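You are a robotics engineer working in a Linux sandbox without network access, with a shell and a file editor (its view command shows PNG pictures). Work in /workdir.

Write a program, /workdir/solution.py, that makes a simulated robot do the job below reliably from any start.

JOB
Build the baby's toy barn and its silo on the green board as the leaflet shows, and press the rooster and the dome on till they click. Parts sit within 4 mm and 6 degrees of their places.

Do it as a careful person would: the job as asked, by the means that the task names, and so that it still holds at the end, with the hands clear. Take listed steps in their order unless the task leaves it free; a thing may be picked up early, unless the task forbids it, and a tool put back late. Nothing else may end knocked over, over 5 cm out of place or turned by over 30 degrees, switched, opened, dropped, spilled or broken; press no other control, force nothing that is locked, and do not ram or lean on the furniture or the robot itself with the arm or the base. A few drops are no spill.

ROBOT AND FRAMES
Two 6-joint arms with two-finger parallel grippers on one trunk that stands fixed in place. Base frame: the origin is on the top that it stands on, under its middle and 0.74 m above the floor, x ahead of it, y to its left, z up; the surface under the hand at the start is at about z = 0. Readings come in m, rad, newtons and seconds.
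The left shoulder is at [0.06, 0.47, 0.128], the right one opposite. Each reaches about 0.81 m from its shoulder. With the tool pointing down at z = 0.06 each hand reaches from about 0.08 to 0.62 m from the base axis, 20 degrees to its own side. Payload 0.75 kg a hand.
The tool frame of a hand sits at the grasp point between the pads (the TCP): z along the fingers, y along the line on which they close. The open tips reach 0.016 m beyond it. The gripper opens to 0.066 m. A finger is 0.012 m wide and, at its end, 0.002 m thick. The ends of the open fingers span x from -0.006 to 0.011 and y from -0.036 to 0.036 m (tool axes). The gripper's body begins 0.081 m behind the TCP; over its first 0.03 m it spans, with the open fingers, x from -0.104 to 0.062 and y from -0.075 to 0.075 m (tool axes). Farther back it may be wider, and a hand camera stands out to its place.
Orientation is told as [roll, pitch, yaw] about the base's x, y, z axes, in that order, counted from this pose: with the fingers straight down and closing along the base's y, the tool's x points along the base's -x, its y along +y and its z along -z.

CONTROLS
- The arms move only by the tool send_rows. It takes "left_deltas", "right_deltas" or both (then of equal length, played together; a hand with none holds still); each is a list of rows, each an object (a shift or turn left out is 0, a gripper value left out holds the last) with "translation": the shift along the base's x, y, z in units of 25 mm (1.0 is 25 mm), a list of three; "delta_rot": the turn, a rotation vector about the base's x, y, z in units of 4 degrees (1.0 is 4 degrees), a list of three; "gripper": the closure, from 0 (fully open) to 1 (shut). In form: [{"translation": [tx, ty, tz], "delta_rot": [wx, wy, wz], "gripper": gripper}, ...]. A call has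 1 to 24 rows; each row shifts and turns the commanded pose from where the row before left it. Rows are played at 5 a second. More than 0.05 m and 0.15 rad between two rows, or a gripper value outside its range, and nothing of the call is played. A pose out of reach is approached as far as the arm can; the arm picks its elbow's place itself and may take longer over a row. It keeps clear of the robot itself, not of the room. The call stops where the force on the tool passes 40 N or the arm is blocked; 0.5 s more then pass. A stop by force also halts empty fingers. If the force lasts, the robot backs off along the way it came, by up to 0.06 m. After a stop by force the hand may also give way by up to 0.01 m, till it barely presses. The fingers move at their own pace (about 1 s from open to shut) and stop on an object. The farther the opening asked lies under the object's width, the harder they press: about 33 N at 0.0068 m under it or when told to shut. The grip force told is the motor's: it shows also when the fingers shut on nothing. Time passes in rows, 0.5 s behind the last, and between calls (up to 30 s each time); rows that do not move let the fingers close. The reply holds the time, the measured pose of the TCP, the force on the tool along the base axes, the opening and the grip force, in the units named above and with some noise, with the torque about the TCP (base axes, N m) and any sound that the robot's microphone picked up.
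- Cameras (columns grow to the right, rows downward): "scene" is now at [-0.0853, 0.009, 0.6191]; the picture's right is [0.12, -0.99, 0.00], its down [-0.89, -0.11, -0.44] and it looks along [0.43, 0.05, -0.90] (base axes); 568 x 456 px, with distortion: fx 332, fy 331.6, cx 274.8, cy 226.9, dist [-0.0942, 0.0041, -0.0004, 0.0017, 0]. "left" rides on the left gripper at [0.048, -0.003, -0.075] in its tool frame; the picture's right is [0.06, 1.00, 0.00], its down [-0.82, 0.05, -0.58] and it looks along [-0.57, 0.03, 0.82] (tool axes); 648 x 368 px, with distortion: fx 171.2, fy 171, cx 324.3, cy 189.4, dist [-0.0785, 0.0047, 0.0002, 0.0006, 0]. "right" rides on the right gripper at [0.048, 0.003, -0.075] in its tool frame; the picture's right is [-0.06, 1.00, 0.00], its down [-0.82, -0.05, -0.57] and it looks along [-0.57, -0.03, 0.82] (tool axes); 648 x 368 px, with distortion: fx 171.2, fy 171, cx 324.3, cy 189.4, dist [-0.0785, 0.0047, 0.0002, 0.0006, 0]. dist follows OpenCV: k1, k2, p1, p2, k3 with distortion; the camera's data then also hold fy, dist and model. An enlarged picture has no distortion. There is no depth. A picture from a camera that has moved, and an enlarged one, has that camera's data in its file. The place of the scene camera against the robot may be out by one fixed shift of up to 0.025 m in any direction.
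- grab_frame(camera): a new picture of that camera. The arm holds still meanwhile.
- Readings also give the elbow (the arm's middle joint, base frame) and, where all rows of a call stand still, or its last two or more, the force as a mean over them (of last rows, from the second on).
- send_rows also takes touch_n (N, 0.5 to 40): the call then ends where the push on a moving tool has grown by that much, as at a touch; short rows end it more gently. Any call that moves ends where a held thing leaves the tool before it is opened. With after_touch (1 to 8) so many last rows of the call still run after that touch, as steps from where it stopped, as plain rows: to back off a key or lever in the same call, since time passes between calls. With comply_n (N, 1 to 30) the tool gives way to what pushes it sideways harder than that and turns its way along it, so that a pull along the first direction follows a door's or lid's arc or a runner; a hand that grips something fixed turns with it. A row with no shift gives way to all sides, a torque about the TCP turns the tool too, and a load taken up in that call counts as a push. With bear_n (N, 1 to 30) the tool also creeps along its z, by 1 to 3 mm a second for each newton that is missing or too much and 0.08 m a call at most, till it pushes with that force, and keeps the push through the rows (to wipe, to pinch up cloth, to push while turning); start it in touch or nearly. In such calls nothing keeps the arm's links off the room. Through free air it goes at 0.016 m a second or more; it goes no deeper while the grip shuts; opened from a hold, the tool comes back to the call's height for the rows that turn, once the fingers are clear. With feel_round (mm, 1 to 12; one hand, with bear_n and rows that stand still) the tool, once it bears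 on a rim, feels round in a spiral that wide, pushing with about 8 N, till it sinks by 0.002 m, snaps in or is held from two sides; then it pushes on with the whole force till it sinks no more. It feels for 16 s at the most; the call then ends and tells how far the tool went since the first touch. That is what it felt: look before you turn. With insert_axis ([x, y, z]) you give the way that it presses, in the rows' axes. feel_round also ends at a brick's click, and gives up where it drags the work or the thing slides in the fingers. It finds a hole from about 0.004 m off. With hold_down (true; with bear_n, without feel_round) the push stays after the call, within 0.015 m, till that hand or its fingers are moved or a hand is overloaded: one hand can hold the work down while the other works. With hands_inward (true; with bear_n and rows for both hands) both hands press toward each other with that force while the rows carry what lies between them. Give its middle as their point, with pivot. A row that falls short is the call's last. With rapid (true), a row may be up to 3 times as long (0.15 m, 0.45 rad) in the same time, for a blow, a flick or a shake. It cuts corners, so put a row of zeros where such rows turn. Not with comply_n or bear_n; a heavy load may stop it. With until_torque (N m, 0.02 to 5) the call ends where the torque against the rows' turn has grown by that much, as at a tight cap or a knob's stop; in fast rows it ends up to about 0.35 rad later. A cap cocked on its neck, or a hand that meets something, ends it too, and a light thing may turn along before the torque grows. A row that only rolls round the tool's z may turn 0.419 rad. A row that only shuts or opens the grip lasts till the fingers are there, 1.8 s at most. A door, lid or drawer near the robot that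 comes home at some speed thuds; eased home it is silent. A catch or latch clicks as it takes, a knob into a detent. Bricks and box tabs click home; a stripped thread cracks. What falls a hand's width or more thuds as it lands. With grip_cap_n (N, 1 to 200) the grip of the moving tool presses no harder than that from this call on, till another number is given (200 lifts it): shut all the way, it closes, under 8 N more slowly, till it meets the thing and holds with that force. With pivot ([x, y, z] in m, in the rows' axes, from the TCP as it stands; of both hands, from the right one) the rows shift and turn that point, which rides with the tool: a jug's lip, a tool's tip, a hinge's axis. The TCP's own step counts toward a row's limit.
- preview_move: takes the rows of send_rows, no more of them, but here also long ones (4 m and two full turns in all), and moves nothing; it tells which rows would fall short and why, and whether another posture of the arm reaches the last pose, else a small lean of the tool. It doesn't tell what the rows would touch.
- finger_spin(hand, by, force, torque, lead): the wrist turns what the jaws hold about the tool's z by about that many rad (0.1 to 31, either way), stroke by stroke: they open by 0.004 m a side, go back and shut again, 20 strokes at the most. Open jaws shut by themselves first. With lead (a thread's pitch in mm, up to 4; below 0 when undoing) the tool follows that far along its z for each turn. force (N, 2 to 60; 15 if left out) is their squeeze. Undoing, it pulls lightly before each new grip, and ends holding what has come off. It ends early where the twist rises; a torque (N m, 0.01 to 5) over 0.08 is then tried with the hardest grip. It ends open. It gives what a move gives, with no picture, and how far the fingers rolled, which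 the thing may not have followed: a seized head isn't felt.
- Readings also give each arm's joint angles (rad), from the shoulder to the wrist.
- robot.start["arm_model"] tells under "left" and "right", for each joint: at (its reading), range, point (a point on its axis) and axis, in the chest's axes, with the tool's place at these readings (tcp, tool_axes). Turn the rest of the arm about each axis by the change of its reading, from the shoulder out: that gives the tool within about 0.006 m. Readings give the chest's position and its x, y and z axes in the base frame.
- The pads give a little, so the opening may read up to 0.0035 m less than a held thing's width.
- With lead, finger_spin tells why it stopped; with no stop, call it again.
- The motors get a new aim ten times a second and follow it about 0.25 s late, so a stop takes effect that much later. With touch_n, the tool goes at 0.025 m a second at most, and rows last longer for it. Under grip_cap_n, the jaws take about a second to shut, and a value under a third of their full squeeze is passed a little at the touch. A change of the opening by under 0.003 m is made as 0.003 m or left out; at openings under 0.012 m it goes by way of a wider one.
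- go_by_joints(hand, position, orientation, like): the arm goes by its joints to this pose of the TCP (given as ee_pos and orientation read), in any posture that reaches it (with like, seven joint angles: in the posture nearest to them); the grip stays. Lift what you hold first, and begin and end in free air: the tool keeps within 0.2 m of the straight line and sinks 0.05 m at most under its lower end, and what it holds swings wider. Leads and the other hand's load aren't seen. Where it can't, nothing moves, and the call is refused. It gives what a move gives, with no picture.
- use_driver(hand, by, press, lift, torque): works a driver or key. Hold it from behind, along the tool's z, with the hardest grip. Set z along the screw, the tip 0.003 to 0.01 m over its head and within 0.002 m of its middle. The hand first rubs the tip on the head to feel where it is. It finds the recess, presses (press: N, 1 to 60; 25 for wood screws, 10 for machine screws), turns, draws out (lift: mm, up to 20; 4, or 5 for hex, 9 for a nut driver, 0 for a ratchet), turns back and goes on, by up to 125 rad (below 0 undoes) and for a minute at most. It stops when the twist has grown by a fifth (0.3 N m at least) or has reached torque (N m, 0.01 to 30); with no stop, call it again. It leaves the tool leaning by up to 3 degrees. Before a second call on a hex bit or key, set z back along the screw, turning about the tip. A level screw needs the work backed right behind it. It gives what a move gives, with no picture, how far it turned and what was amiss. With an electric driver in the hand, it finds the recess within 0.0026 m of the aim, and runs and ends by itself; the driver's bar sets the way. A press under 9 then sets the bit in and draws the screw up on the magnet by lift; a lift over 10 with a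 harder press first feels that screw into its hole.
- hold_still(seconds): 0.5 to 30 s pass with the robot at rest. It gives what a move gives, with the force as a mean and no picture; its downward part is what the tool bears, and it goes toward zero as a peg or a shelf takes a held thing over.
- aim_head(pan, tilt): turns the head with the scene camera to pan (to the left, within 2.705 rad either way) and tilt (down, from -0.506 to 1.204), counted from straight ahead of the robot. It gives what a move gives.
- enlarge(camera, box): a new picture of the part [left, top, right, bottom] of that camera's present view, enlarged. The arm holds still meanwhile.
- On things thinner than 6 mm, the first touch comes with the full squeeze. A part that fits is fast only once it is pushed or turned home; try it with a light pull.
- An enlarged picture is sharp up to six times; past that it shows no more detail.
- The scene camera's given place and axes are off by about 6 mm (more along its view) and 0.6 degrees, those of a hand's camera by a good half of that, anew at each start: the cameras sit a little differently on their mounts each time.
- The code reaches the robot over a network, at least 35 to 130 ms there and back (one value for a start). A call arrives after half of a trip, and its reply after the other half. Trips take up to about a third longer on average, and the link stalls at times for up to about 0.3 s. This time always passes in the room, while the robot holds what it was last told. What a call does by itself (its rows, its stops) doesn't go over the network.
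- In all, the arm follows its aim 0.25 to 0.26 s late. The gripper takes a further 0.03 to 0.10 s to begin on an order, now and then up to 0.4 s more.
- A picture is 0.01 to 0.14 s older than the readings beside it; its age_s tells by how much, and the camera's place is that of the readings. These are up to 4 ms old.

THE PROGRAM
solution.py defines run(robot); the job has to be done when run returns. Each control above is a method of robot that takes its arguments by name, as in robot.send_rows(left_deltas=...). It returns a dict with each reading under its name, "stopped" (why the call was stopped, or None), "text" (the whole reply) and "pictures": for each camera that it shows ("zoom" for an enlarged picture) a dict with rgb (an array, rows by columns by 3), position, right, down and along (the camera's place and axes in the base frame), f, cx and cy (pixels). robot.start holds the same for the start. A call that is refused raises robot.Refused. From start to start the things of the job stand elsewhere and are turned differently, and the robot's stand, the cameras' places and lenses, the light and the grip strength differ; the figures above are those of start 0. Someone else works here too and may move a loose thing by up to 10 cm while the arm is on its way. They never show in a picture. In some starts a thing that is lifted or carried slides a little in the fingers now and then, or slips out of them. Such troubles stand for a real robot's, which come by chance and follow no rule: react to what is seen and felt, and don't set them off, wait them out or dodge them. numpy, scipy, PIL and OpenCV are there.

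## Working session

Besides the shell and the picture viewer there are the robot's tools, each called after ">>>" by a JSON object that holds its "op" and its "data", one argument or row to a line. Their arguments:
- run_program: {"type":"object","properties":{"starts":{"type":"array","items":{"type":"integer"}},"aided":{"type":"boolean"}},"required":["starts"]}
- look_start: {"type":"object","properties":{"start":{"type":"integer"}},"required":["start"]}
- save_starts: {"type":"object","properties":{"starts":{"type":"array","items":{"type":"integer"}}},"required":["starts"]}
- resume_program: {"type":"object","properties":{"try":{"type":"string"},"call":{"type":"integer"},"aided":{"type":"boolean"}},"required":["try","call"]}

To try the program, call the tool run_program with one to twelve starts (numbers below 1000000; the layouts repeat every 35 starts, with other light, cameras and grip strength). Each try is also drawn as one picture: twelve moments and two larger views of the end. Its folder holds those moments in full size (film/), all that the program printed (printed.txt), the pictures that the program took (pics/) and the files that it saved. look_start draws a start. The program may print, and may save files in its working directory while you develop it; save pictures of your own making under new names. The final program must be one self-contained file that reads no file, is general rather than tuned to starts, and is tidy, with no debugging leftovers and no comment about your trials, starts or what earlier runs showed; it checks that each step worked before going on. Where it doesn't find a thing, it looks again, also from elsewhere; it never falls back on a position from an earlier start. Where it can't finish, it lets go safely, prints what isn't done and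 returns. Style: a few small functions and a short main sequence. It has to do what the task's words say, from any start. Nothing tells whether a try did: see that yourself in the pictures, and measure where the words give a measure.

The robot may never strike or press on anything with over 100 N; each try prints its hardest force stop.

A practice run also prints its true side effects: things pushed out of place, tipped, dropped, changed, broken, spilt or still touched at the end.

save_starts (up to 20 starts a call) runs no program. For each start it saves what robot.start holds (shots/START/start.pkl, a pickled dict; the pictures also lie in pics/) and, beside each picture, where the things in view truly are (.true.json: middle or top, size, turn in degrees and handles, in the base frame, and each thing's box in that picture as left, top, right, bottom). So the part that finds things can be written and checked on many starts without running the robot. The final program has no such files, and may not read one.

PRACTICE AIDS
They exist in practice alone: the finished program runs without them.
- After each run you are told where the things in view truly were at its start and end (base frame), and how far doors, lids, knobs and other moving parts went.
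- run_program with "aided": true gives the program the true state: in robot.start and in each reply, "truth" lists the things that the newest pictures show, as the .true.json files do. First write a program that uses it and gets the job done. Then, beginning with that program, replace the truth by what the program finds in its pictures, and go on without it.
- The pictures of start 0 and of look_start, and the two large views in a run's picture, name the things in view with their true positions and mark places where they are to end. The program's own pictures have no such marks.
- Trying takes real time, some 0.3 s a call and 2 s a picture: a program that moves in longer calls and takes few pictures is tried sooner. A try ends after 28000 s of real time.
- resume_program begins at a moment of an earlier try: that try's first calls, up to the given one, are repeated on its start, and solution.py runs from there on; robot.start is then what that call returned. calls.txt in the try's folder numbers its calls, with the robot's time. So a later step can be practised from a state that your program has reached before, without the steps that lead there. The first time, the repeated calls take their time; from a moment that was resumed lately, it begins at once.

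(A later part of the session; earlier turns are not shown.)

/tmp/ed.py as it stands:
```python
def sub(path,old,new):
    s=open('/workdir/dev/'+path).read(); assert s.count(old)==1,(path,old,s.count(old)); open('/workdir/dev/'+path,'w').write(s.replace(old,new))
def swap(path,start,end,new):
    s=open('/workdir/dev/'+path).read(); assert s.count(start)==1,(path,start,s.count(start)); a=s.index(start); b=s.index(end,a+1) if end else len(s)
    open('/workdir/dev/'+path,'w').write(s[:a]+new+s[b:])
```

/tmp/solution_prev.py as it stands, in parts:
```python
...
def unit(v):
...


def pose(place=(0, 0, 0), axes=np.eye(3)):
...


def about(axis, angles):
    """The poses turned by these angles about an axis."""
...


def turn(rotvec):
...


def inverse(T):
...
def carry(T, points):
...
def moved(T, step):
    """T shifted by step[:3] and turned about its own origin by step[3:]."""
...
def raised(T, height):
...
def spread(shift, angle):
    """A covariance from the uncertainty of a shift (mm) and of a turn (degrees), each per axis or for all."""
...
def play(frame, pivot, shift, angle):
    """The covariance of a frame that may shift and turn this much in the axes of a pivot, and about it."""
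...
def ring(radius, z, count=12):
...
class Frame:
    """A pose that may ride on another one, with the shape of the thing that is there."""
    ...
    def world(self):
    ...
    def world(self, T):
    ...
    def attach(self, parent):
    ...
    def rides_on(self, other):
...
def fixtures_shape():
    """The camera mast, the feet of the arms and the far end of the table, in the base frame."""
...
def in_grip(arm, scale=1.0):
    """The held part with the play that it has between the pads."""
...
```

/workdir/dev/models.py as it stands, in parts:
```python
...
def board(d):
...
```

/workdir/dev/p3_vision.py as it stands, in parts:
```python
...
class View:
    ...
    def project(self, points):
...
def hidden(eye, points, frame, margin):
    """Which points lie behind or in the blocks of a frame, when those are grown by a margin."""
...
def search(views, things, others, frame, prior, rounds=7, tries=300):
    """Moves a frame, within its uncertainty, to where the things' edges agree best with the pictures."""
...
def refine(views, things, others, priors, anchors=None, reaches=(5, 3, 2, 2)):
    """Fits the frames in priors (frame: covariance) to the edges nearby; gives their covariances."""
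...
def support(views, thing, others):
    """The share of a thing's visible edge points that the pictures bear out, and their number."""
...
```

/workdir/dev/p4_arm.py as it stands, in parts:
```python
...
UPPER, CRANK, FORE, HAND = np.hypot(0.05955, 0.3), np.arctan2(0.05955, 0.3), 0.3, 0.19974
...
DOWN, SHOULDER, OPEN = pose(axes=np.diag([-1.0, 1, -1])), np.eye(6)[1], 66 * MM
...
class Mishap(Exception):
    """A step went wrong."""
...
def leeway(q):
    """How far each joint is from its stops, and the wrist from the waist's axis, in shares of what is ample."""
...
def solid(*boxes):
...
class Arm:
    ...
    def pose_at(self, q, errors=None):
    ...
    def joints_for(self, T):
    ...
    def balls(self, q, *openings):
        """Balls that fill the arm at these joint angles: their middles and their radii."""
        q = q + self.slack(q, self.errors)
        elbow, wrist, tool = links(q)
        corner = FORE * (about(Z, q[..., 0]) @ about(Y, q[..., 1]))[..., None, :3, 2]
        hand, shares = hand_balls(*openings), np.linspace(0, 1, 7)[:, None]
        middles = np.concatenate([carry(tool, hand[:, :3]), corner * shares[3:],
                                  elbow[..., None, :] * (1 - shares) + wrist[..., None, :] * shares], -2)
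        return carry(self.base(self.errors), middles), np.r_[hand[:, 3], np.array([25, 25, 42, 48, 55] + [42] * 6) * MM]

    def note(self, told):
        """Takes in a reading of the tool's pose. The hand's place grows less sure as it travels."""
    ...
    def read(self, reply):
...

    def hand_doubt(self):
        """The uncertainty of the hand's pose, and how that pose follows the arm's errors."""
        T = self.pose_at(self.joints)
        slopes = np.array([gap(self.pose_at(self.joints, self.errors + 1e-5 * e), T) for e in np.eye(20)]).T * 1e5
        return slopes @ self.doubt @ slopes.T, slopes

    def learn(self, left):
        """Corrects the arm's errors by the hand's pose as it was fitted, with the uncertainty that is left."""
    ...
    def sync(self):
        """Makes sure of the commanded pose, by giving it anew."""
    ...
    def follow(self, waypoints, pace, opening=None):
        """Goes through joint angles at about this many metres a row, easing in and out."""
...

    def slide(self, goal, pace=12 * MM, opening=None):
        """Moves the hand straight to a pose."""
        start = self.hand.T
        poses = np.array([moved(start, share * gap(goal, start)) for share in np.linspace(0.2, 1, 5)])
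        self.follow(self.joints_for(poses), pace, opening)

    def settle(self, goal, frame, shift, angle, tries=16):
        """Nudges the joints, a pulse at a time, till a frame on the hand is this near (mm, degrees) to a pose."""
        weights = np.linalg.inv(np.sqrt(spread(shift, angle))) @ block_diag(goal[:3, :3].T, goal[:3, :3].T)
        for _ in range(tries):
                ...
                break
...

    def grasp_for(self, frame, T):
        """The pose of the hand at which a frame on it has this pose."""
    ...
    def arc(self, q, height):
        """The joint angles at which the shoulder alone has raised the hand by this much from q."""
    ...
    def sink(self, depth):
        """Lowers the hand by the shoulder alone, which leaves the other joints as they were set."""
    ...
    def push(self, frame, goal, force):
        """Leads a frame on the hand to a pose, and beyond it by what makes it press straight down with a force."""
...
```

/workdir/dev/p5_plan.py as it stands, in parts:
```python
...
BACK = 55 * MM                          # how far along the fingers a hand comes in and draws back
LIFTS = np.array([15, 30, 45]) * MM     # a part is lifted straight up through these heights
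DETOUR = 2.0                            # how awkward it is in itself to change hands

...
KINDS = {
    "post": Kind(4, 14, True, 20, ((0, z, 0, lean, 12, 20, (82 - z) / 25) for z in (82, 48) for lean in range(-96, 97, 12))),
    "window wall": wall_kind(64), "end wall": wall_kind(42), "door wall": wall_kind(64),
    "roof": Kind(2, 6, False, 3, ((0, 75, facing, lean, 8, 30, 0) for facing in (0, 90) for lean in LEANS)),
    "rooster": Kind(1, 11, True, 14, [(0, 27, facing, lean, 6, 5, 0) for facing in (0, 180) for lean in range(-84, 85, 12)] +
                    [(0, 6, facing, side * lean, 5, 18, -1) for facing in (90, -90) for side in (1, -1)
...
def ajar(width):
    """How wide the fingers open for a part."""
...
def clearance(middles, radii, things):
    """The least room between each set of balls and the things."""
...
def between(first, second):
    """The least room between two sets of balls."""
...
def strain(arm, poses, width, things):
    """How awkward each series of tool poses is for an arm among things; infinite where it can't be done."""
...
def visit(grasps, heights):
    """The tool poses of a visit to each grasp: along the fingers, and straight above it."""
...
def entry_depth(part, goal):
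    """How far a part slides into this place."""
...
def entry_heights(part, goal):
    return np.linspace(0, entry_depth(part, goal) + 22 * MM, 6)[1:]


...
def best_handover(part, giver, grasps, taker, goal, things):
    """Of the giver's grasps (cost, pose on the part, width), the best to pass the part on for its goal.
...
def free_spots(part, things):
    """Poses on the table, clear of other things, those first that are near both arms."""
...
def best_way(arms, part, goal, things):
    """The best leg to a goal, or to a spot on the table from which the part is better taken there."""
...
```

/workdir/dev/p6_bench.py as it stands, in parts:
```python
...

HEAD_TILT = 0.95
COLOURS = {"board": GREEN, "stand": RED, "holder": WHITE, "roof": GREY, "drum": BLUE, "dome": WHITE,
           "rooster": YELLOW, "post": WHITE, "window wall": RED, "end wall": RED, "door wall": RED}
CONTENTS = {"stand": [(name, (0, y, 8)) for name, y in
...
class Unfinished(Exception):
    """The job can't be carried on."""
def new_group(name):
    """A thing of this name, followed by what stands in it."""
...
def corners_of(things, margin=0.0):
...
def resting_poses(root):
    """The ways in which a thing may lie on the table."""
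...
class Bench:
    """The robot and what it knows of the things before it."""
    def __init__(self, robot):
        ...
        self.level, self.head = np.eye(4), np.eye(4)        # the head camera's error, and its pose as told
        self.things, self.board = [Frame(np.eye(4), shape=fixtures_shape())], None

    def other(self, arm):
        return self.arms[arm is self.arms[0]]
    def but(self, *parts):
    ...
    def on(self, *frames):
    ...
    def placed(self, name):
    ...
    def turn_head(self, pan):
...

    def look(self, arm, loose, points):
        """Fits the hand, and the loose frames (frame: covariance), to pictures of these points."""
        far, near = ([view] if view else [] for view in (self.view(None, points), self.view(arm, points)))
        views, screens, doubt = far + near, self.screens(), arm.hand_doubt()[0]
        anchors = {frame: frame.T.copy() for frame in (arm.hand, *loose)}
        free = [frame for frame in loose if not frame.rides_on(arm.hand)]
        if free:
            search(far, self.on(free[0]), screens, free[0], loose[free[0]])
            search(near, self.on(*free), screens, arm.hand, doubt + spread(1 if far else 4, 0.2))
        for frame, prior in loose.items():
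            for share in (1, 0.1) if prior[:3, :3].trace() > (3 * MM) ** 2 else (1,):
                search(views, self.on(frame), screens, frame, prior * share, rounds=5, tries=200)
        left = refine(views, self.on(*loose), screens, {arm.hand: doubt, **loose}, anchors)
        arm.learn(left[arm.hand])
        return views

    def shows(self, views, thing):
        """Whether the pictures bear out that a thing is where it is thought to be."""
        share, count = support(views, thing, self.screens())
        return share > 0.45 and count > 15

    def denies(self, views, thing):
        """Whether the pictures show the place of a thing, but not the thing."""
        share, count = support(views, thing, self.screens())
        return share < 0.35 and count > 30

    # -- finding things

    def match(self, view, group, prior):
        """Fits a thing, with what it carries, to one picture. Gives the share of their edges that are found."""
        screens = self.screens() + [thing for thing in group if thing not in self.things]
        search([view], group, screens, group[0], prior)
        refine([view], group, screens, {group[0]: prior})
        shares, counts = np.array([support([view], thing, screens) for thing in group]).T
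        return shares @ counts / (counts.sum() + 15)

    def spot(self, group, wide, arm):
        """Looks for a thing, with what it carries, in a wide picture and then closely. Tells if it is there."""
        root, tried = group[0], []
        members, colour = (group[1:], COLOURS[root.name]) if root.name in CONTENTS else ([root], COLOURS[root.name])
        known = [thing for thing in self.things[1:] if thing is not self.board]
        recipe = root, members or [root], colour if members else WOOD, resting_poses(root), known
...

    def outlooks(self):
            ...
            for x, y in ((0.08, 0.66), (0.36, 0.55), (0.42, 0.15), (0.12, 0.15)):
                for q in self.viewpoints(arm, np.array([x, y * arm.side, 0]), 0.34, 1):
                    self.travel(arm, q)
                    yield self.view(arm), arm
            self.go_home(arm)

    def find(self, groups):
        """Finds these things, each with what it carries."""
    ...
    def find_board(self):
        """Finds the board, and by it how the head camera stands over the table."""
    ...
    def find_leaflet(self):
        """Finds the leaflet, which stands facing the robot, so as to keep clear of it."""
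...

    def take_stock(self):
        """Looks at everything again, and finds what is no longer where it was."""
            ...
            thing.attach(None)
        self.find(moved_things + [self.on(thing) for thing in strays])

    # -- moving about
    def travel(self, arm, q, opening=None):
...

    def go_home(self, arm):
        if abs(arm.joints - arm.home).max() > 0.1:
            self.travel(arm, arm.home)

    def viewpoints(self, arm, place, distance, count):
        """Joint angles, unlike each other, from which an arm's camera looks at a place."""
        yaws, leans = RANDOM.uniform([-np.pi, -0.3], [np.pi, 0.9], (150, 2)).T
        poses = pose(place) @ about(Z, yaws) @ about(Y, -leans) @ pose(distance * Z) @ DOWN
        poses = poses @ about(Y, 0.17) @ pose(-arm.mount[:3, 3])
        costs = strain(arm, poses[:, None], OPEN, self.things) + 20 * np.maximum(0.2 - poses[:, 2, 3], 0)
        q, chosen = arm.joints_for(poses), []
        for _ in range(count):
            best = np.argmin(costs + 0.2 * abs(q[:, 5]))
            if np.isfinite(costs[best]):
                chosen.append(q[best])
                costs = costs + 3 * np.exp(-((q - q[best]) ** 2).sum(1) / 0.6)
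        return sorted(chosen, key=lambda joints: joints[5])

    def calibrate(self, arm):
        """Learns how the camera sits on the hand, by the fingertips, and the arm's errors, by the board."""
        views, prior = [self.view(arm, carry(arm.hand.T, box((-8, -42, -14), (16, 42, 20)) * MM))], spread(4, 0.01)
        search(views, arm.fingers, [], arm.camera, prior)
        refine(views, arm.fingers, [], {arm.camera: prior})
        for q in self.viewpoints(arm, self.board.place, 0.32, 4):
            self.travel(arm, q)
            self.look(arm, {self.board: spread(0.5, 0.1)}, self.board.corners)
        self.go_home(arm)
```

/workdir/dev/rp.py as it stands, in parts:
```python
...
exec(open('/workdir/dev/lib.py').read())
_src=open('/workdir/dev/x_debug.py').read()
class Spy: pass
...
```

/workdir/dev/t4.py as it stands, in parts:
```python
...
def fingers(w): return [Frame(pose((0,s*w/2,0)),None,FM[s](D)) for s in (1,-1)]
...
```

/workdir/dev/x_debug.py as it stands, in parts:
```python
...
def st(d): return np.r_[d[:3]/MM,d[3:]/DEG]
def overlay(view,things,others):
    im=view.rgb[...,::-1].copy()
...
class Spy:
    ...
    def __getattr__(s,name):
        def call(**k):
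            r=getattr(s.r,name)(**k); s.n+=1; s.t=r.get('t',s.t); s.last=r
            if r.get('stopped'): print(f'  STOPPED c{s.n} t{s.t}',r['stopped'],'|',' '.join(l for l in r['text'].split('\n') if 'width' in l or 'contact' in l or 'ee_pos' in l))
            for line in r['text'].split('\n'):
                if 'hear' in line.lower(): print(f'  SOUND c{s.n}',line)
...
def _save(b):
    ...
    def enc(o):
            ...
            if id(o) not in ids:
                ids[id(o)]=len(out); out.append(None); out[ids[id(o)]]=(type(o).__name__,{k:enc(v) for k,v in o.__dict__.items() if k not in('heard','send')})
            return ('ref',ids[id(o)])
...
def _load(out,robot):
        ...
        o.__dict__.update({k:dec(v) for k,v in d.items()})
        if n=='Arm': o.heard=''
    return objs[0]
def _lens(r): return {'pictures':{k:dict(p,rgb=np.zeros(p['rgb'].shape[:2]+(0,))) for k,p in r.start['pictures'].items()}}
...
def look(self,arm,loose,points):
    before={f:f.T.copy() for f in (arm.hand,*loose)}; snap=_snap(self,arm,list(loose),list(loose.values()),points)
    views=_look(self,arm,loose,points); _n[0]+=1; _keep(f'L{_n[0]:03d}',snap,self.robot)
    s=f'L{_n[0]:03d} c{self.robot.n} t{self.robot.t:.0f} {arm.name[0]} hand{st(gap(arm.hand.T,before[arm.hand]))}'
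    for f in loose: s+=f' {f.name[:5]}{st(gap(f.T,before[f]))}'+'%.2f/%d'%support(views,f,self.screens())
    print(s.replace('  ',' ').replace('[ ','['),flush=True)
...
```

```bash
cd /workdir; python3 - <<'E'
exec(open('/tmp/ed.py').read())
sub('p4_arm.py','corner = FORE * (about','corner = UPPER * np.cos(CRANK) * (about')
swap('p4_arm.py','    def slide(self','    def settle(self','''    def slide(self, goal, pace=12 * MM):
        """Moves the hand straight to a pose, or as far as its joints allow."""
        start = self.hand.T
        q = self.joints_for(np.array([moved(start, share * gap(goal, start)) for share in np.linspace(0.2, 1, 5)]))
        q = q[np.cumprod(leeway(q).min(-1) > min(leeway(self.joints).min(), 0) - 0.1) > 0]
        if len(q):
            self.follow(q, pace)

''')
sub('p4_arm.py','''    def hand_doubt(self):''','''    def in_grip(self, scale=1.0):
        """The held part with the play that it has between the pads."""
        return {self.held: play(self.held, self.hand.T, (2 * scale, 0.2, 2 * scale), (0.4, 4 * scale, 0.4))}

    def hand_doubt(self):''')

# ---- bench
swap('p6_bench.py','    def look(self, arm','    def shows(self','''    def look(self, arm, loose, points):
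        """Fits the hands at work, and the loose frames (frame: covariance), to pictures of these points."""
        arms = [arm] + [other for other in self.arms if other is not arm and other.away]
        seen = {eye: view for eye in [None] + arms if (view := self.view(eye, points))}
        views, screens = list(seen.values()), self.screens()
        priors = {**{eye.hand: eye.hand_doubt()[0] for eye in arms}, **loose}
        anchors = {frame: frame.T.copy() for frame in priors}
        free = [frame for frame in loose if not frame.rides_on(arm.hand)]
        for eye, view in seen.items() if free else ():
            frame, more = (eye.hand, spread(1 if None in seen else 4, 0.2)) if eye else (free[0], 0)
            search([view], self.on(*free), screens, frame, priors[frame] + more)
        for frame, prior in loose.items():
            for share in (1, 0.1) if prior[:3, :3].trace() > (3 * MM) ** 2 else (1,):
                search(views, self.on(frame), screens, frame, prior * share, rounds=5, tries=200)
        left = refine(views, self.on(*loose), screens, priors, anchors)
        for eye in arms:
            eye.learn(left[eye.hand])
            if eye.held in loose:
                self.follow_slip(eye, views)
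        return views

    def follow_slip(self, arm, views):
        """Seeks a held part farther afield if the pictures bear it out badly: it may have slid in the fingers."""
        part, screens = arm.held, self.screens()
        start = best = part.T
        share, count = support(views, part, screens)
        merit = share * count / (count + 30) + 0.08
        for scale in (2, 2, 4, 4, 4, 8, 8, 8) if share < 0.7 else ():
            part.T = start
            prior = arm.in_grip(scale)
            for narrowing in (1, 0.1):
                search(views, [part], screens, part, prior[part] * narrowing)
            refine(views, [part], screens, prior)
            share, count = support(views, part, screens)
            if share * count / (count + 30) > merit:
                merit, best = share * count / (count + 30), part.T
            if share > 0.8:
                break
        part.T = best

''')
sub('p6_bench.py','''                for q in self.viewpoints(arm, np.array([x, y * arm.side, 0]), 0.34, 1):
                    self.travel(arm, q)
                    yield self.view(arm), arm''','''                q, costs = self.viewpoints(arm, np.array([x, y * arm.side, 0]))
                if len(q):
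                    self.travel(arm, q[costs.argmin()])
                    yield self.view(arm), arm''')
sub('p6_bench.py','''    def take_stock(self):''','''    def find_wall(self):
        """Finds where the table ends on the left, and keeps the arms from the wall and the window sill there."""
        view, ys = self.turn_head(0.6), np.arange(0.54, 0.9, 0.005)
        pixels = view.project(np.array([[(x, y, 0) for y in ys] for x in np.arange(0.45, 0.75, 0.02)]))[0]
        tones = cv2.remap(view.tones, pixels.astype(np.float32), None, cv2.INTER_LINEAR)
        warmth = np.median(tones[..., 1] - tones[..., 2], axis=0)
        edge = ys[2:-2][np.argmax(warmth[:-4] - warmth[4:])]
        wall = solid(((-900, -5, 0), (900, 200, 900)), ((-900, -70, 420), (-200, 0, 900)))
        self.things.append(Frame(pose(edge * Y), shape=wall))

    def take_stock(self):''')
swap('p6_bench.py','    def go_home(self',None,'''    def go_home(self, arm):
        if arm.away:
            self.travel(arm, arm.home)

    def viewpoints(self, arm, place, distances=(0.3, 0.34), lean=0.9, lowest=0.2):
        """Joint angles from which an arm's camera looks at a place, and how awkward each set is."""
        yaws, leans, distances = RANDOM.uniform([-np.pi, -0.3, distances[0]], [np.pi, lean, distances[1]], (600, 3)).T
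        poses = pose(place) @ about(Z, yaws) @ about(Y, -leans) @ pose(np.outer(distances, Z)) @ DOWN
        poses = poses @ about(Y, 0.17) @ pose(-arm.mount[:3, 3])
        q = arm.joints_for(poses)
        costs = strain(arm, poses[:, None], OPEN, self.things) + 20 * np.maximum(lowest - poses[:, 2, 3], 0)
        return q[np.isfinite(costs)], (costs + 0.2 * abs(q[:, 5]))[np.isfinite(costs)]

    def stand_by(self, arm, way):
        """Puts the other camera where it sees the held part from the side, clear of the hand's way (poses)."""
        other, part = self.other(arm), arm.held
        points = carry(raised(part.world, -HOVER), part.shape.edges[::12, :3])
        place = np.r_[part.place[:2], part.place[2] - HOVER + 15 * MM]
        q, costs = self.viewpoints(other, place, (0.18, 0.5), 1.35, 0.1)
        eyes, balls = (other.pose_at(q) @ other.camera.T)[:, :3, 3], other.balls(q, other.width)
        costs = costs + 4 * (1 - abs(unit(eyes - place) @ arm.hand.T[:3, 1])) + 5 * np.linalg.norm(eyes - place, axis=1)
        sight = np.linspace(place, self.head[:3, 3], 12), np.linspace(50, 0, 12) * MM
        costs += between(balls, sight) < 0
        middles, radii = arm.balls(arm.joints_for(way), OPEN)
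        busy = np.vstack([*middles, points]), np.r_[np.tile(radii, len(way)), np.zeros(len(points))]
        screens, choices = self.but(part) + [arm.hand, arm.forearm, arm.upper], []
        for i in np.argsort(costs):
            if len(choices) < 15 and between((balls[0][i], balls[1]), busy) > 50 * MM:
                hid = np.any([hidden(eyes[i], points, screen, 0) for screen in screens], axis=0).mean()
                choices.append((costs[i] + 6 * hid, i))
        if choices:
            self.travel(other, q[min(choices)[1]])

    def calibrate(self, arm):
        """Learns how the camera sits on the hand, by the fingertips, and the arm's errors, by the board."""
        views, prior = [self.view(arm, carry(arm.hand.T, box((-8, -42, -14), (16, 42, 20)) * MM))], spread(4, 0.01)
        search(views, arm.fingers, [], arm.camera, prior)
        refine(views, arm.fingers, [], {arm.camera: prior})
        q, costs = self.viewpoints(arm, self.board.place)
        for _ in range(min(4, len(q))):
            best = q[costs.argmin()]
            costs += 3 * np.exp(-((q - best) ** 2).sum(1) / 0.6)
            self.travel(arm, best)
            self.look(arm, {self.board: spread(0.5, 0.1)}, self.board.corners)
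        self.go_home(arm)
''')
sub('p6_bench.py','HEAD_TILT = 0.95\n','HEAD_TILT = 0.95\nHOVER, GAP = 32 * MM, 4 * MM            # heights over a mouth: to arrive, and to take aim\n')
sub('p6_bench.py','''        self.things, self.board = [Frame(np.eye(4), shape=fixtures_shape())], None
''','''        self.things, self.board = [Frame(np.eye(4), shape=fixtures_shape())], None
        self.clicked = set()                                # the names of the parts that have clicked
''')
sub('p6_bench.py','known = [thing for thing in self.things[1:] if thing is not self.board]','known = [thing for thing in self.things if thing.name and thing is not self.board]')
sub('p5_plan.py','entry_depth(part, goal) + 22 * MM, 6)','entry_depth(part, goal) + HOVER, 6)')
sub('p6_bench.py','HOVER, GAP = 32 * MM, 4 * MM            # heights over a mouth: to arrive, and to take aim\n','')
sub('p5_plan.py','DETOUR = 2.0 ','HOVER, GAP = 32 * MM, 4 * MM            # heights over a mouth: to arrive, and to take aim\nDETOUR = 2.0 ')
E
cat > dev/p7_job.py <<'E'


# ---------------------------------------------------------------- taking and passing parts

def on_top(shift, angle):
    """The covariance of a thing that may have been pushed over the table (mm, degrees)."""
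    return spread((shift, shift, 0.3), (0.1, 0.1, angle))


def sight(bench, arm, part, doubt):
    """Looks at a part that the hand is near. It has to be where it was, give or take the doubt (mm, degrees)."""
    if part.parent is None:
        loose = {part: spread((doubt, doubt, doubt / 2), (doubt / 4, doubt / 4, doubt))}
    elif part.parent in bench.things:
        loose = {part.parent: spread((doubt, doubt, 1), (0.3, 0.3, doubt / 2)), part: spread(1, 1.5)}
    else:
        loose = {part: spread(doubt / 4, doubt / 8) + bench.other(arm).in_grip(doubt / 3)[part]}
    views = bench.look(arm, loose, corners_of(loose, 3 * doubt))
    if not bench.shows(views, part) or bench.denies(views, list(loose)[0]):
        raise Mishap(f"the {part.name} is not where it was")


def approach(bench, arm, part, grasp, opening):
    """Brings the fingers to a pose on a part, by sight."""
    bench.travel(arm, arm.joints_for(part.world @ grasp @ pose(-BACK * Z)), opening)
    sight(bench, arm, part, 4)
    arm.slide(part.world @ grasp @ pose(-BACK / 2 * Z))
    sight(bench, arm, part, 1.5)
    arm.slide(part.world @ grasp, 8 * MM)
    arm.settle(part.world @ grasp, arm.hand, (1, 1, 1.2), 1.5, 8)


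def grip(bench, arm, part, grasp, width):
    """Closes a hand on a part, which may be in the other hand."""
    approach(bench, arm, part, grasp, ajar(width))
    arm.grip(0)
    if not -4 * MM < arm.width - width < 2.5 * MM:
        raise Mishap(f"the {part.name} was not gripped well")
    slip = gap(inverse(part.world @ grasp) @ arm.hand.T, np.eye(4))
    part.parent, part.T = arm.hand, inverse(grasp @ moved(np.eye(4), slip * [1, 0, 1, 0, 1, 0]))
    arm.held, arm.pinch = part, arm.width


def release(arm):
    """Opens the fingers and draws the hand back along them."""
    arm.held = None
    arm.grip(ajar(arm.width))
    arm.slide(arm.hand.T @ pose(-BACK * Z))


def check_grip(bench, arm):
    """Sees how a part sits in the fingers."""
    if abs(arm.width - arm.pinch) > 3 * MM:
        raise Mishap(f"the {arm.held.name} has left the fingers")
    bench.look(arm, arm.in_grip(1.5), corners_of([arm.held], 15))


def lift(bench, arm):
    """Raises the held part till it is free of what it stood in."""
    heights = np.arange(LIFTS[-1], 0.14, 10 * MM)
    room = clearance(carry(raised(arm.held.world, heights), arm.held.shape.edges[:, :3]), 0, bench.but(arm.held))
    arm.slide(raised(arm.hand.T, heights[np.argmax(room > 8 * MM)]), 8 * MM)


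def best_turn(bench, arm, goal):
    """Of the turns in which the held part looks as at the goal, the least awkward: how much so, and the turn."""
    part = arm.held
    grasps = goal @ KINDS[part.name].turns @ inverse(part.T)
    costs = strain(arm, visit(grasps, entry_heights(part, goal)), arm.pinch, bench.but(part))
    return costs.min(), KINDS[part.name].turns[costs.argmin()]


def choose_hand(bench, giver, goal):
    """Passes the held part to the other hand if that one can better take it to the goal. Gives who holds it."""
    part, taker, direct = giver.held, bench.other(giver), best_turn(bench, giver, goal)[0]
    if direct < DETOUR + 1 or not KINDS[part.name].passes:
        return giver
    cost, *way = best_handover(part, giver, [(0, inverse(part.T), giver.pinch)], taker, goal, bench.but(part))
    note('HANDOVER direct %.1f pass %.1f' % (direct, cost))
    if direct <= cost + DETOUR:
        return giver
    bench.travel(giver, giver.joints_for(way[1] @ inverse(part.T)))
    check_grip(bench, giver)
    grip(bench, taker, part, *way[2:])
    release(giver)
    bench.go_home(giver)
    check_grip(bench, taker)
    return taker


def set_down(bench, arm, wish=None):
    """Stands the held part on the table: where it is wished, if the hand can, or else on a free spot."""
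    part = arm.held
    spots = ([] if wish is None else [wish]) + [spot @ rest for rest in [np.eye(4)] + resting_poses(part)[::9]
                                                for spot in free_spots(part, bench.but(part))[:12]]
    spot = next((spot for spot in spots if np.isfinite(best_turn(bench, arm, spot)[0])), None)
    if spot is None:
        raise Unfinished(f"there is no spot for the {part.name}")
    spot = spot @ best_turn(bench, arm, spot)[1]
    bench.travel(arm, arm.joints_for(arm.grasp_for(part, raised(spot, HOVER))))
    check_grip(bench, arm)
    arm.slide(arm.grasp_for(part, raised(spot, GAP)), 6 * MM)
    arm.settle(raised(spot, -MM), part, (3, 3, 1.2), 1, 8)
    part.parent, part.T = None, raised(part.world, spot[2, 3] - part.place[2])
    release(arm)


def fetch(bench, parts, goal):
    """Gets one of these parts into a hand that can take it to the goal."""
    for _ in range(4):
        arm, spot = next((arm for arm in bench.arms if arm.held), None), None
        if arm is None:
            leg = min((best_way(bench.arms, part, goal, bench.but(part)) for part in parts), key=price)
            note('LEG', leg.part.name, leg.arm.name, 'cost %.1f' % leg.cost, 'spot', leg.spot is not None, 'axis', leg.grasp[:3, 2], leg.grasp[:3, 3] * 1000)
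            if np.isinf(leg.cost):
                raise Unfinished(f"neither arm can get at the {leg.part.name}")
            arm, spot = leg.arm, leg.spot
            bench.go_home(bench.other(arm))
            grip(bench, arm, leg.part, leg.grasp, leg.width)
            lift(bench, arm)
        check_grip(bench, arm)
        if arm.held in parts:
            arm = choose_hand(bench, arm, goal if spot is None else spot)
            if spot is None and np.isfinite(best_turn(bench, arm, goal)[0]):
                return arm
        set_down(bench, arm, spot)
    raise Mishap(f"no hand got a good hold of the {parts[0].name}")


# ---------------------------------------------------------------- fitting parts

def watch(bench, arm, seats, place):
    """Looks at the held part, at the place that it goes to and at the loose parts there."""
    part, loose = arm.held, {bench.board: on_top(1, 0.4), **arm.in_grip(0.7)}
    loose.update({seat: play(seat, seat.world, (0.3, 0.3, 0.1), 0.7) for seat in seats})
    views = bench.look(arm, loose, np.vstack([corners_of([part] + seats), place + box((-35,) * 3, (35,) * 3) * MM]))
    if bench.denies(views, part) or bench.denies(views, bench.board):
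        raise Mishap(f"the board or the {part.name} is not where it was")


def arrive(bench, arm, goal):
    """Brings the held part over its goal, and the other hand's camera beside it."""
    part = arm.held
    bench.travel(arm, arm.joints_for(arm.grasp_for(part, raised(goal.world, entry_heights(part, goal.world)[-1]))))
    bench.stand_by(arm, visit(arm.grasp_for(part, goal.world), entry_heights(part, goal.world)))
    views = bench.look(arm, {bench.board: on_top(3, 1), **arm.in_grip(1.5)}, corners_of([bench.board, part]))
    if not bench.shows(views, bench.board) or not bench.shows(views, part):
        raise Mishap(f"the board or the {part.name} is not where it was")
    if np.isinf(best_turn(bench, arm, goal.world)[0]):
        raise Mishap(f"the {part.name} has slid too far in the fingers")


def enter(bench, arm, tip, mouth, seats, shift, depth):
    """Brings a frame on the held part over a mouth, this exactly (mm), and lowers it in; misses are tried anew."""
    shift = np.array(shift)
    for aside in np.array([(0, 0), (0, 0), (0, 1), (0, -1), (1, 0), (-1, 0)]):
        for checks in range(5):
            aim = mouth.world @ pose(np.r_[aside, 0] * np.minimum(3 * shift, 1.3) * MM)
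            above = arm.arc(arm.joints_for(arm.grasp_for(tip, aim)), GAP)
            hover = arm.pose_at(above) @ inverse(arm.hand.T) @ tip.world
            miss = abs(gap(inverse(hover) @ tip.world, np.eye(4)))
            note('   miss', gap(inverse(hover) @ tip.world, np.eye(4)))
            if checks and (miss[:3] < [1.5, 1.5, 2] * shift * MM).all() and miss[3:].max() < 3 * DEG:
                break
            if miss[:3].max() > GAP or miss[3:].max() > 3 * DEG:
                arm.slide(arm.grasp_for(tip, hover), 6 * MM)
            arm.settle(hover, tip, shift, (1.5, 1.5, 0.6))
            watch(bench, arm, seats, mouth.place)
        arm.sink(tip.place[2] - mouth.place[2] + depth * MM)
        watch(bench, arm, seats, mouth.place)
        note('   sunk', gap(inverse(mouth.world) @ tip.world, np.eye(4)), 'F', arm.force)
        if tip.place[2] < mouth.place[2] - 2.5 * MM:
            return
        arm.slide(raised(arm.hand.T, 12 * MM), 6 * MM)
    raise Mishap(f"the {arm.held.name} did not go in")


def lower(bench, arm, goal, seats):
    """Slides the held part down to its place, correcting its way by sight."""
    part, height, stalls = arm.held, np.inf, 0
    while stalls < 4 and np.linalg.norm((part.place - goal.place)[:2]) < 6 * MM:
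        before, height = height, part.place[2] - goal.place[2]
        stalls += before - height < MM
        note('   lower', gap(inverse(goal.world) @ part.world, np.eye(4)), 'F', arm.force)
        if height < (1.5 + 0.6 * stalls) * MM:
            return
        arm.slide(arm.grasp_for(part, raised(goal.world, height - 30 * MM if height > 36 * MM else -MM)), 5 * MM)
        watch(bench, arm, seats, goal.place)
    raise Mishap(f"the {part.name} sticks on its way down")


def press(arm, frame, most):
    """Presses straight down with a frame on the hand, harder and harder, till it clicks or gives way."""
    seat = aim = frame.world
    for force in range(3, most + 1, 3):
        if arm.clicked or arm.force[2] > most or frame.place[2] < seat[2, 3] - 5 * MM:
            break
        aim = raised(pose(0.4 * (seat - frame.world)[:3, 3] * [1, 1, 0]) @ aim, frame.place[2] - aim[2, 3])
        arm.push(frame, aim, force)
        note('   push', force, gap(inverse(seat) @ frame.world, np.eye(4)), 'F', arm.force)
    arm.push(frame, raised(seat, frame.place[2] - seat[2, 3]), 0)


def groove(post, goal):
    """The top of that groove of a post which faces a wall's place, turned like that place."""
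    tops = carry(post.world, ring(5.2, 99, 4) * MM)
    mouth = Frame(pose(min(tops, key=lambda top: np.linalg.norm(top - goal.place)), goal.world[:3, :3]))
    mouth.attach(post)
    return mouth


def fit_wall(bench, arm, goal):
    """Tips a wall so that one lower corner goes into its groove first, then the other; then slides it down."""
    wall = arm.held
    half = np.vstack(wall.shape.corners)[:, 0].max()
    side = np.sign((inverse(wall.world) @ arm.camera.world)[0, 3])
    posts = [min(bench.placed("post"), key=lambda post: np.linalg.norm(post.place - carry(goal.world, end * half * X)))
             for end in (side, -side)]
    tipped = about(Y, side * 6 * MM / half)
    for post, end, room, depth in zip(posts, (side, -side), (2.3, 1.0), (7, 8)):
        mouth = groove(post, goal)
        mouth.T = mouth.T @ pose(-end * room * MM * X) @ tipped
        enter(bench, arm, Frame(pose(end * half * X), wall), mouth, posts, (0.8, 0.22, 1.5), depth)
    arm.slide(arm.grasp_for(wall, raised(goal.world, 66 * MM)), 4 * MM)
    lower(bench, arm, goal, posts)


def fit_part(bench, arm, goal):
    """Puts the held part into its socket or over its peg, and presses it if it is one that clicks."""
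    part, seats = arm.held, [] if goal.parent is bench.board else [goal.parent]
    enter(bench, arm, part, Frame(pose(entry_depth(part, goal.world) * Z), goal), seats, (0.5, 0.5, 1.5), 7)
    lower(bench, arm, goal, seats)
    if part.name in BUTTONS:
        press(arm, part, 30)


def press_home(bench, part):
    """Presses a part that lies loosely in its place, with the edge of the shut fingertips."""
    (x, z), turns = BUTTONS[part.name], about(Z, np.arange(0, 360, 20 if part.name == "dome" else 180) * DEG)
    ways = []
    for arm, lean in itertools.product(bench.arms, range(-48, 49, 12)):
        edge = np.array([2.5 - 4.5 * np.sign(lean), 0, 16]) * MM
        touches = pose(np.array([x, 0, z]) * MM) @ turns @ about(Z, 90 * DEG) @ about(Y, lean * DEG) @ DOWN @ pose(-edge)
        costs = strain(arm, visit(part.world @ touches, LIFTS[:1]), 0, bench.but(part)) + (lean / 30) ** 2
        ways.append((costs.min(), arm, touches[costs.argmin()], edge))
    cost, arm, touch, edge = min(ways, key=lambda way: way[0])
    if np.isinf(cost):
        raise Unfinished(f"neither arm can press the {part.name}")
    bench.go_home(bench.other(arm))
    approach(bench, arm, part, raised(touch, MM), 0)
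    press(arm, Frame(pose(edge), arm.hand), 42)
    arm.slide(arm.hand.T @ pose(-BACK * Z))
    return arm


# ---------------------------------------------------------------- the job

# The leaflet's steps: each part with its place (mm) and its turn (degrees) on the board.
STEPS = [("post", (x, y, 8), 0) for x, y in SOCKETS] + [
    ("window wall", (-40, 48, 22), 0), ("end wall", (-110, 0, 22), 90), ("end wall", (30, 0, 22), 90),
    ("door wall", (-40, -48, 22), 0), ("roof", (-40, 0, 101), 0), ("rooster", (-40, 0, 187), 0),
    ("drum", (100, 0, 22), 0), ("drum", (100, 0, 70), 0), ("dome", (100, 0, 118), 0)]
BUTTONS = {"rooster": (-2.5, 33.7), "dome": (0, 34)}        # where (x, z) to press the parts that click


def goal_of(bench, step):
    """The frame of a step's place. The rooster's rides on the roof, the others on the board."""
    name, place, yaw = step
    goal = Frame(pose(np.array(place) * MM) @ about(Z, yaw * DEG), bench.board)
    for roof in bench.placed("roof") if name == "rooster" else ():
        goal.world = pose(carry(roof.world, 86 * MM * Z), goal.world[:3, :3])
        goal.attach(roof)
    return goal


def sits(part, goal):
    """Whether a part is within 4 mm, at its foot and at its top, and within 6 degrees of its place."""
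    axis = np.outer([0, np.vstack(part.shape.corners)[:, 2].max()], Z)
    off = np.linalg.norm(carry(part.world, axis) - carry(goal.world, axis), axis=1).max()
    askew = min(np.linalg.norm(gap(T, part.world)[3:]) for T in goal.world @ KINDS[part.name].turns)
    return off < 4 * MM and (askew < 6 * DEG or part.name in ("drum", "dome"))


def seated(bench, step):
    """The part that sits in a step's place, if any."""
    return next((part for part in bench.placed(step[0]) if sits(part, goal_of(bench, step))), None)


def undone(bench):
    return [step for step in STEPS if (step[0] not in bench.clicked if step[0] in BUTTONS else not seated(bench, step))]


def place(bench, step):
    """Fetches a step's part, fits it and lets go of it. Gives the arm and the part."""
    goal, used = goal_of(bench, step), [seated(bench, other) for other in STEPS]
    arm = fetch(bench, [thing for thing in bench.but(*used) if thing.name == step[0]], goal.world)
    part, goal.T = arm.held, goal.T @ best_turn(bench, arm, goal.world)[1]
    arrive(bench, arm, goal)
    try:
        (fit_wall if "wall" in part.name else fit_part)(bench, arm, goal)
    except Mishap:
        if not arm.clicked:
            raise
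    part.attach(goal.parent)
    if part.name in BUTTONS:
        part.world = goal.world
    release(arm)
    return arm, part


def build(bench, step):
    """Does one step, and sees that the part sits in its place and has clicked if it should."""
    part = seated(bench, step)
    for arm in bench.arms:
        arm.clicked = False
    try:
        arm, part = (press_home(bench, part), part) if part else place(bench, step)
    finally:
        bench.clicked.update(step[0] for arm in bench.arms if arm.clicked)
    views = bench.look(arm, {bench.board: on_top(1, 0.4), part: spread(1.5, 1.5)}, corners_of([part], 30))
    note('PLACED', part.name, gap(inverse(goal_of(bench, step).world) @ part.world, np.eye(4)))
    if not bench.shows(views, part) or step in undone(bench):
        raise Mishap(f"the {part.name} is not home yet")


def clear_hands(bench):
    """Takes both hands out from among the things, and home. Gives the parts that they have lost."""
    reply, lost = bench.robot.hold_still(seconds=1), []
    for arm in bench.arms:
        arm.read(reply)
        if arm.held and abs(arm.width - arm.pinch) > 3 * MM:
            arm.held.attach(None)
            lost, arm.held = lost + [arm.held], None
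    bench.things = bench.but(*lost)
    bench.lost += lost
    for arm in sorted((arm for arm in bench.arms if arm.away), key=lambda arm: bool(arm.held)):
        if arm.held:
            lift(bench, arm)
        elif clearance(*arm.balls(arm.joints, arm.width), bench.things) < 15 * MM:
            release(arm)
        bench.go_home(arm)


def recover(bench):
    """Brings the hands clear, and sees where everything is."""
    clear_hands(bench)
    for arm in bench.arms:
        arm.sync()
    bench.take_stock()


def prepare(bench):
    """Clears the view, learns the robot's errors and finds the parts."""
    for arm in bench.arms:
        arm.sync()
        arm.follow([arm.arc(arm.joints, 0.1), arm.home], 36 * MM, OPEN)
    bench.find_wall()
    bench.find_board()
    bench.find_leaflet()
    for arm in bench.arms:
        bench.calibrate(arm)
    bench.find([new_group(name) for name in ("stand", "holder", "roof", "drum", "drum", "dome", "rooster")])


def assemble(bench):
    """Does the steps in their order. After a mishap, and at the end, it takes stock and goes on from there."""
    for attempt in range(20):
        try:
            if attempt:
                recover(bench)
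                if not undone(bench):
                    return
            while undone(bench):
                build(bench, undone(bench)[0])
        except Mishap as mishap:
            print("Mishap:", mishap)
    raise Unfinished("too many mishaps")


def let_go(bench):
    """Sets down what the hands still hold, and takes them clear."""
    try:
        clear_hands(bench)
        for arm in bench.arms:
            if arm.held:
                set_down(bench, arm)
                bench.go_home(arm)
    except (Unfinished, Mishap, bench.robot.Refused) as reason:
        print("The hands could not be cleared:", reason)


def run(robot):
    bench = Bench(robot)
    try:
        prepare(bench)
        assemble(bench)
        print("Done: the barn and its silo stand, and the rooster and the dome have clicked.")
    except (Unfinished, Mishap, robot.Refused) as reason:
        print("Stopped:", reason)
        let_go(bench)
        print("Not done:", ", ".join(step[0] for step in (undone(bench) if bench.board else STEPS)))
E
python3 - <<'E'
exec(open('/tmp/ed.py').read())
sub('p6_bench.py','''        self.clicked = set()  ''','''        self.lost = []                                      # the parts that have left a hand unseen
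        self.clicked = set()  ''')
sub('p6_bench.py','''        self.find(moved_things + [self.on(thing) for thing in strays])
''','''        self.find(moved_things + [self.on(thing) for thing in strays] + [[part] for part in self.lost])
        self.lost = []
''')
sub('p7_job.py','''    """Takes both hands out from among the things, and home. Gives the parts that they have lost."""
    reply, lost = bench.robot.hold_still(seconds=1), []
''','''    """Takes both hands out from among the things, and home."""
    reply = bench.robot.hold_still(seconds=1)
''')
sub('p7_job.py','''            lost, arm.held = lost + [arm.held], None
    bench.things = bench.but(*lost)
    bench.lost += lost
''','''            bench.things, bench.lost, arm.held = bench.but(arm.held), bench.lost + [arm.held], None
''')
sub('x_debug.py','def overlay(','''def note(*a): print(*[st(x) if isinstance(x,np.ndarray) and x.shape==(6,) else x for x in a])
def overlay(''')
sub('x_debug.py',"if k not in('heard','send')","if k not in('send',)")
sub('x_debug.py',"        if n=='Arm': o.heard=''\n","")
sub('x_debug.py',"before={f:f.T.copy() for f in (arm.hand,*loose)}; snap","other=self.other(arm); before={f:f.T.copy() for f in (arm.hand,other.hand,*loose)}; snap")
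sub('x_debug.py',"    for f in loose: s+=f' {f.name[:5]}{st(gap(f.T,before[f]))}'+'%.2f/%d'%support(views,f,self.screens())","    if other.away: s+=f' obs{st(gap(other.hand.T,before[other.hand]))}'\n    for f in loose: s+=f' {f.name[:5]}{st(gap(f.T,before[f]))}'+','.join('%.2f/%d'%support([v],f,self.screens()) for v in views)")
sub('x_debug.py',"' '.join(l for l in r['text'].split('\\n') if 'width' in l or 'contact' in l or 'ee_pos' in l))","' '.join(l for l in r['text'].split('\\n') if 'width' in l or 'contact' in l or 'ee_pos' in l or 'joint' in l))")
E
cat > dev/mk.sh <<'E'
#!/bin/bash
# mk.sh [extra files]: solution.py = p*.py + extras; without extras the note(...) lines are left out
cd /workdir
if [ $# -eq 0 ]; then cat dev/p[0-9]*.py | grep -v '^ *note(' > solution.py; else cat dev/p[0-9]*.py "$@" > solution.py; fi
python3 -m py_compile solution.py && wc -l solution.py
E
echo 'def note(*a): pass' >> dev/lib.py; cat dev/u5.py
```

```text
exec(open('/workdir/dev/lib.py').read())
class Rb: pass
def goals(B):
    G=[('post',pose((x*MM,y*MM,.005))) for x,y in SOCKETS]
    G+=[('window wall',pose((-.04,.048,.02))),('end wall',pose((-.11,0,.02))@about(Z,90*DEG)),('end wall',pose((.03,0,.02))@about(Z,90*DEG)),('door wall',pose((-.04,-.048,.02)))]
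    G+=[('roof',pose((-.04,0,.104))),('rooster',pose((-.04,0,.19))),('drum',pose((.1,0,.02))),('drum',pose((.1,0,.068))),('dome',pose((.1,0,.116)))]
    return [(n,B.world@T) for n,T in G]
def desc(part,G):
    z=G[:3,2]; return f"lean{np.degrees(np.arccos(-z[2])):3.0f}"
for s in map(int,sys.argv[1:]):
    rb=Rb(); rb.start=pickle.load(open(f'/workdir/shots/{s}/start.pkl','rb')); arms=[Arm(rb,'left'),Arm(rb,'right')]
    tr=truth_of(s); things=true_frames(tr); B=[t for t in things if t.name=='board'][0]
    for t in tr:
        if 'leaflet' in t['name']: things.append(Frame(pose((*t['centre'][:2],0))@about(Z,t['yaw']*DEG)@pose((0,-.0965,0)),None,SHAPES['leaflet'],'leaflet'))
    things.append(Frame(np.eye(4),None,fixtures_shape()))
    done=[]; line=f'{s:2d}'; t0=time.time()
    for n,goal in goals(B):
        opts=[]
        for p in things:
            if p.name==n and p not in done:
                opts.append((best_way(arms,p,goal,[t for t in things if t is not p]),p))
                if opts[-1][0][0]<1: break
        (c,arm,G,w,to),p=min(opts,key=lambda o:o[0][0]); 
        line+=f"|{n[:3]} {arm.name[0]}{'H' if to is None else ' ' if to is goal else 'T'}{c:3.1f}{desc(p,G)[4:]}"
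        p.world=goal; done.append(p)
    print(line,f'{time.time()-t0:.0f}s',flush=True)
```

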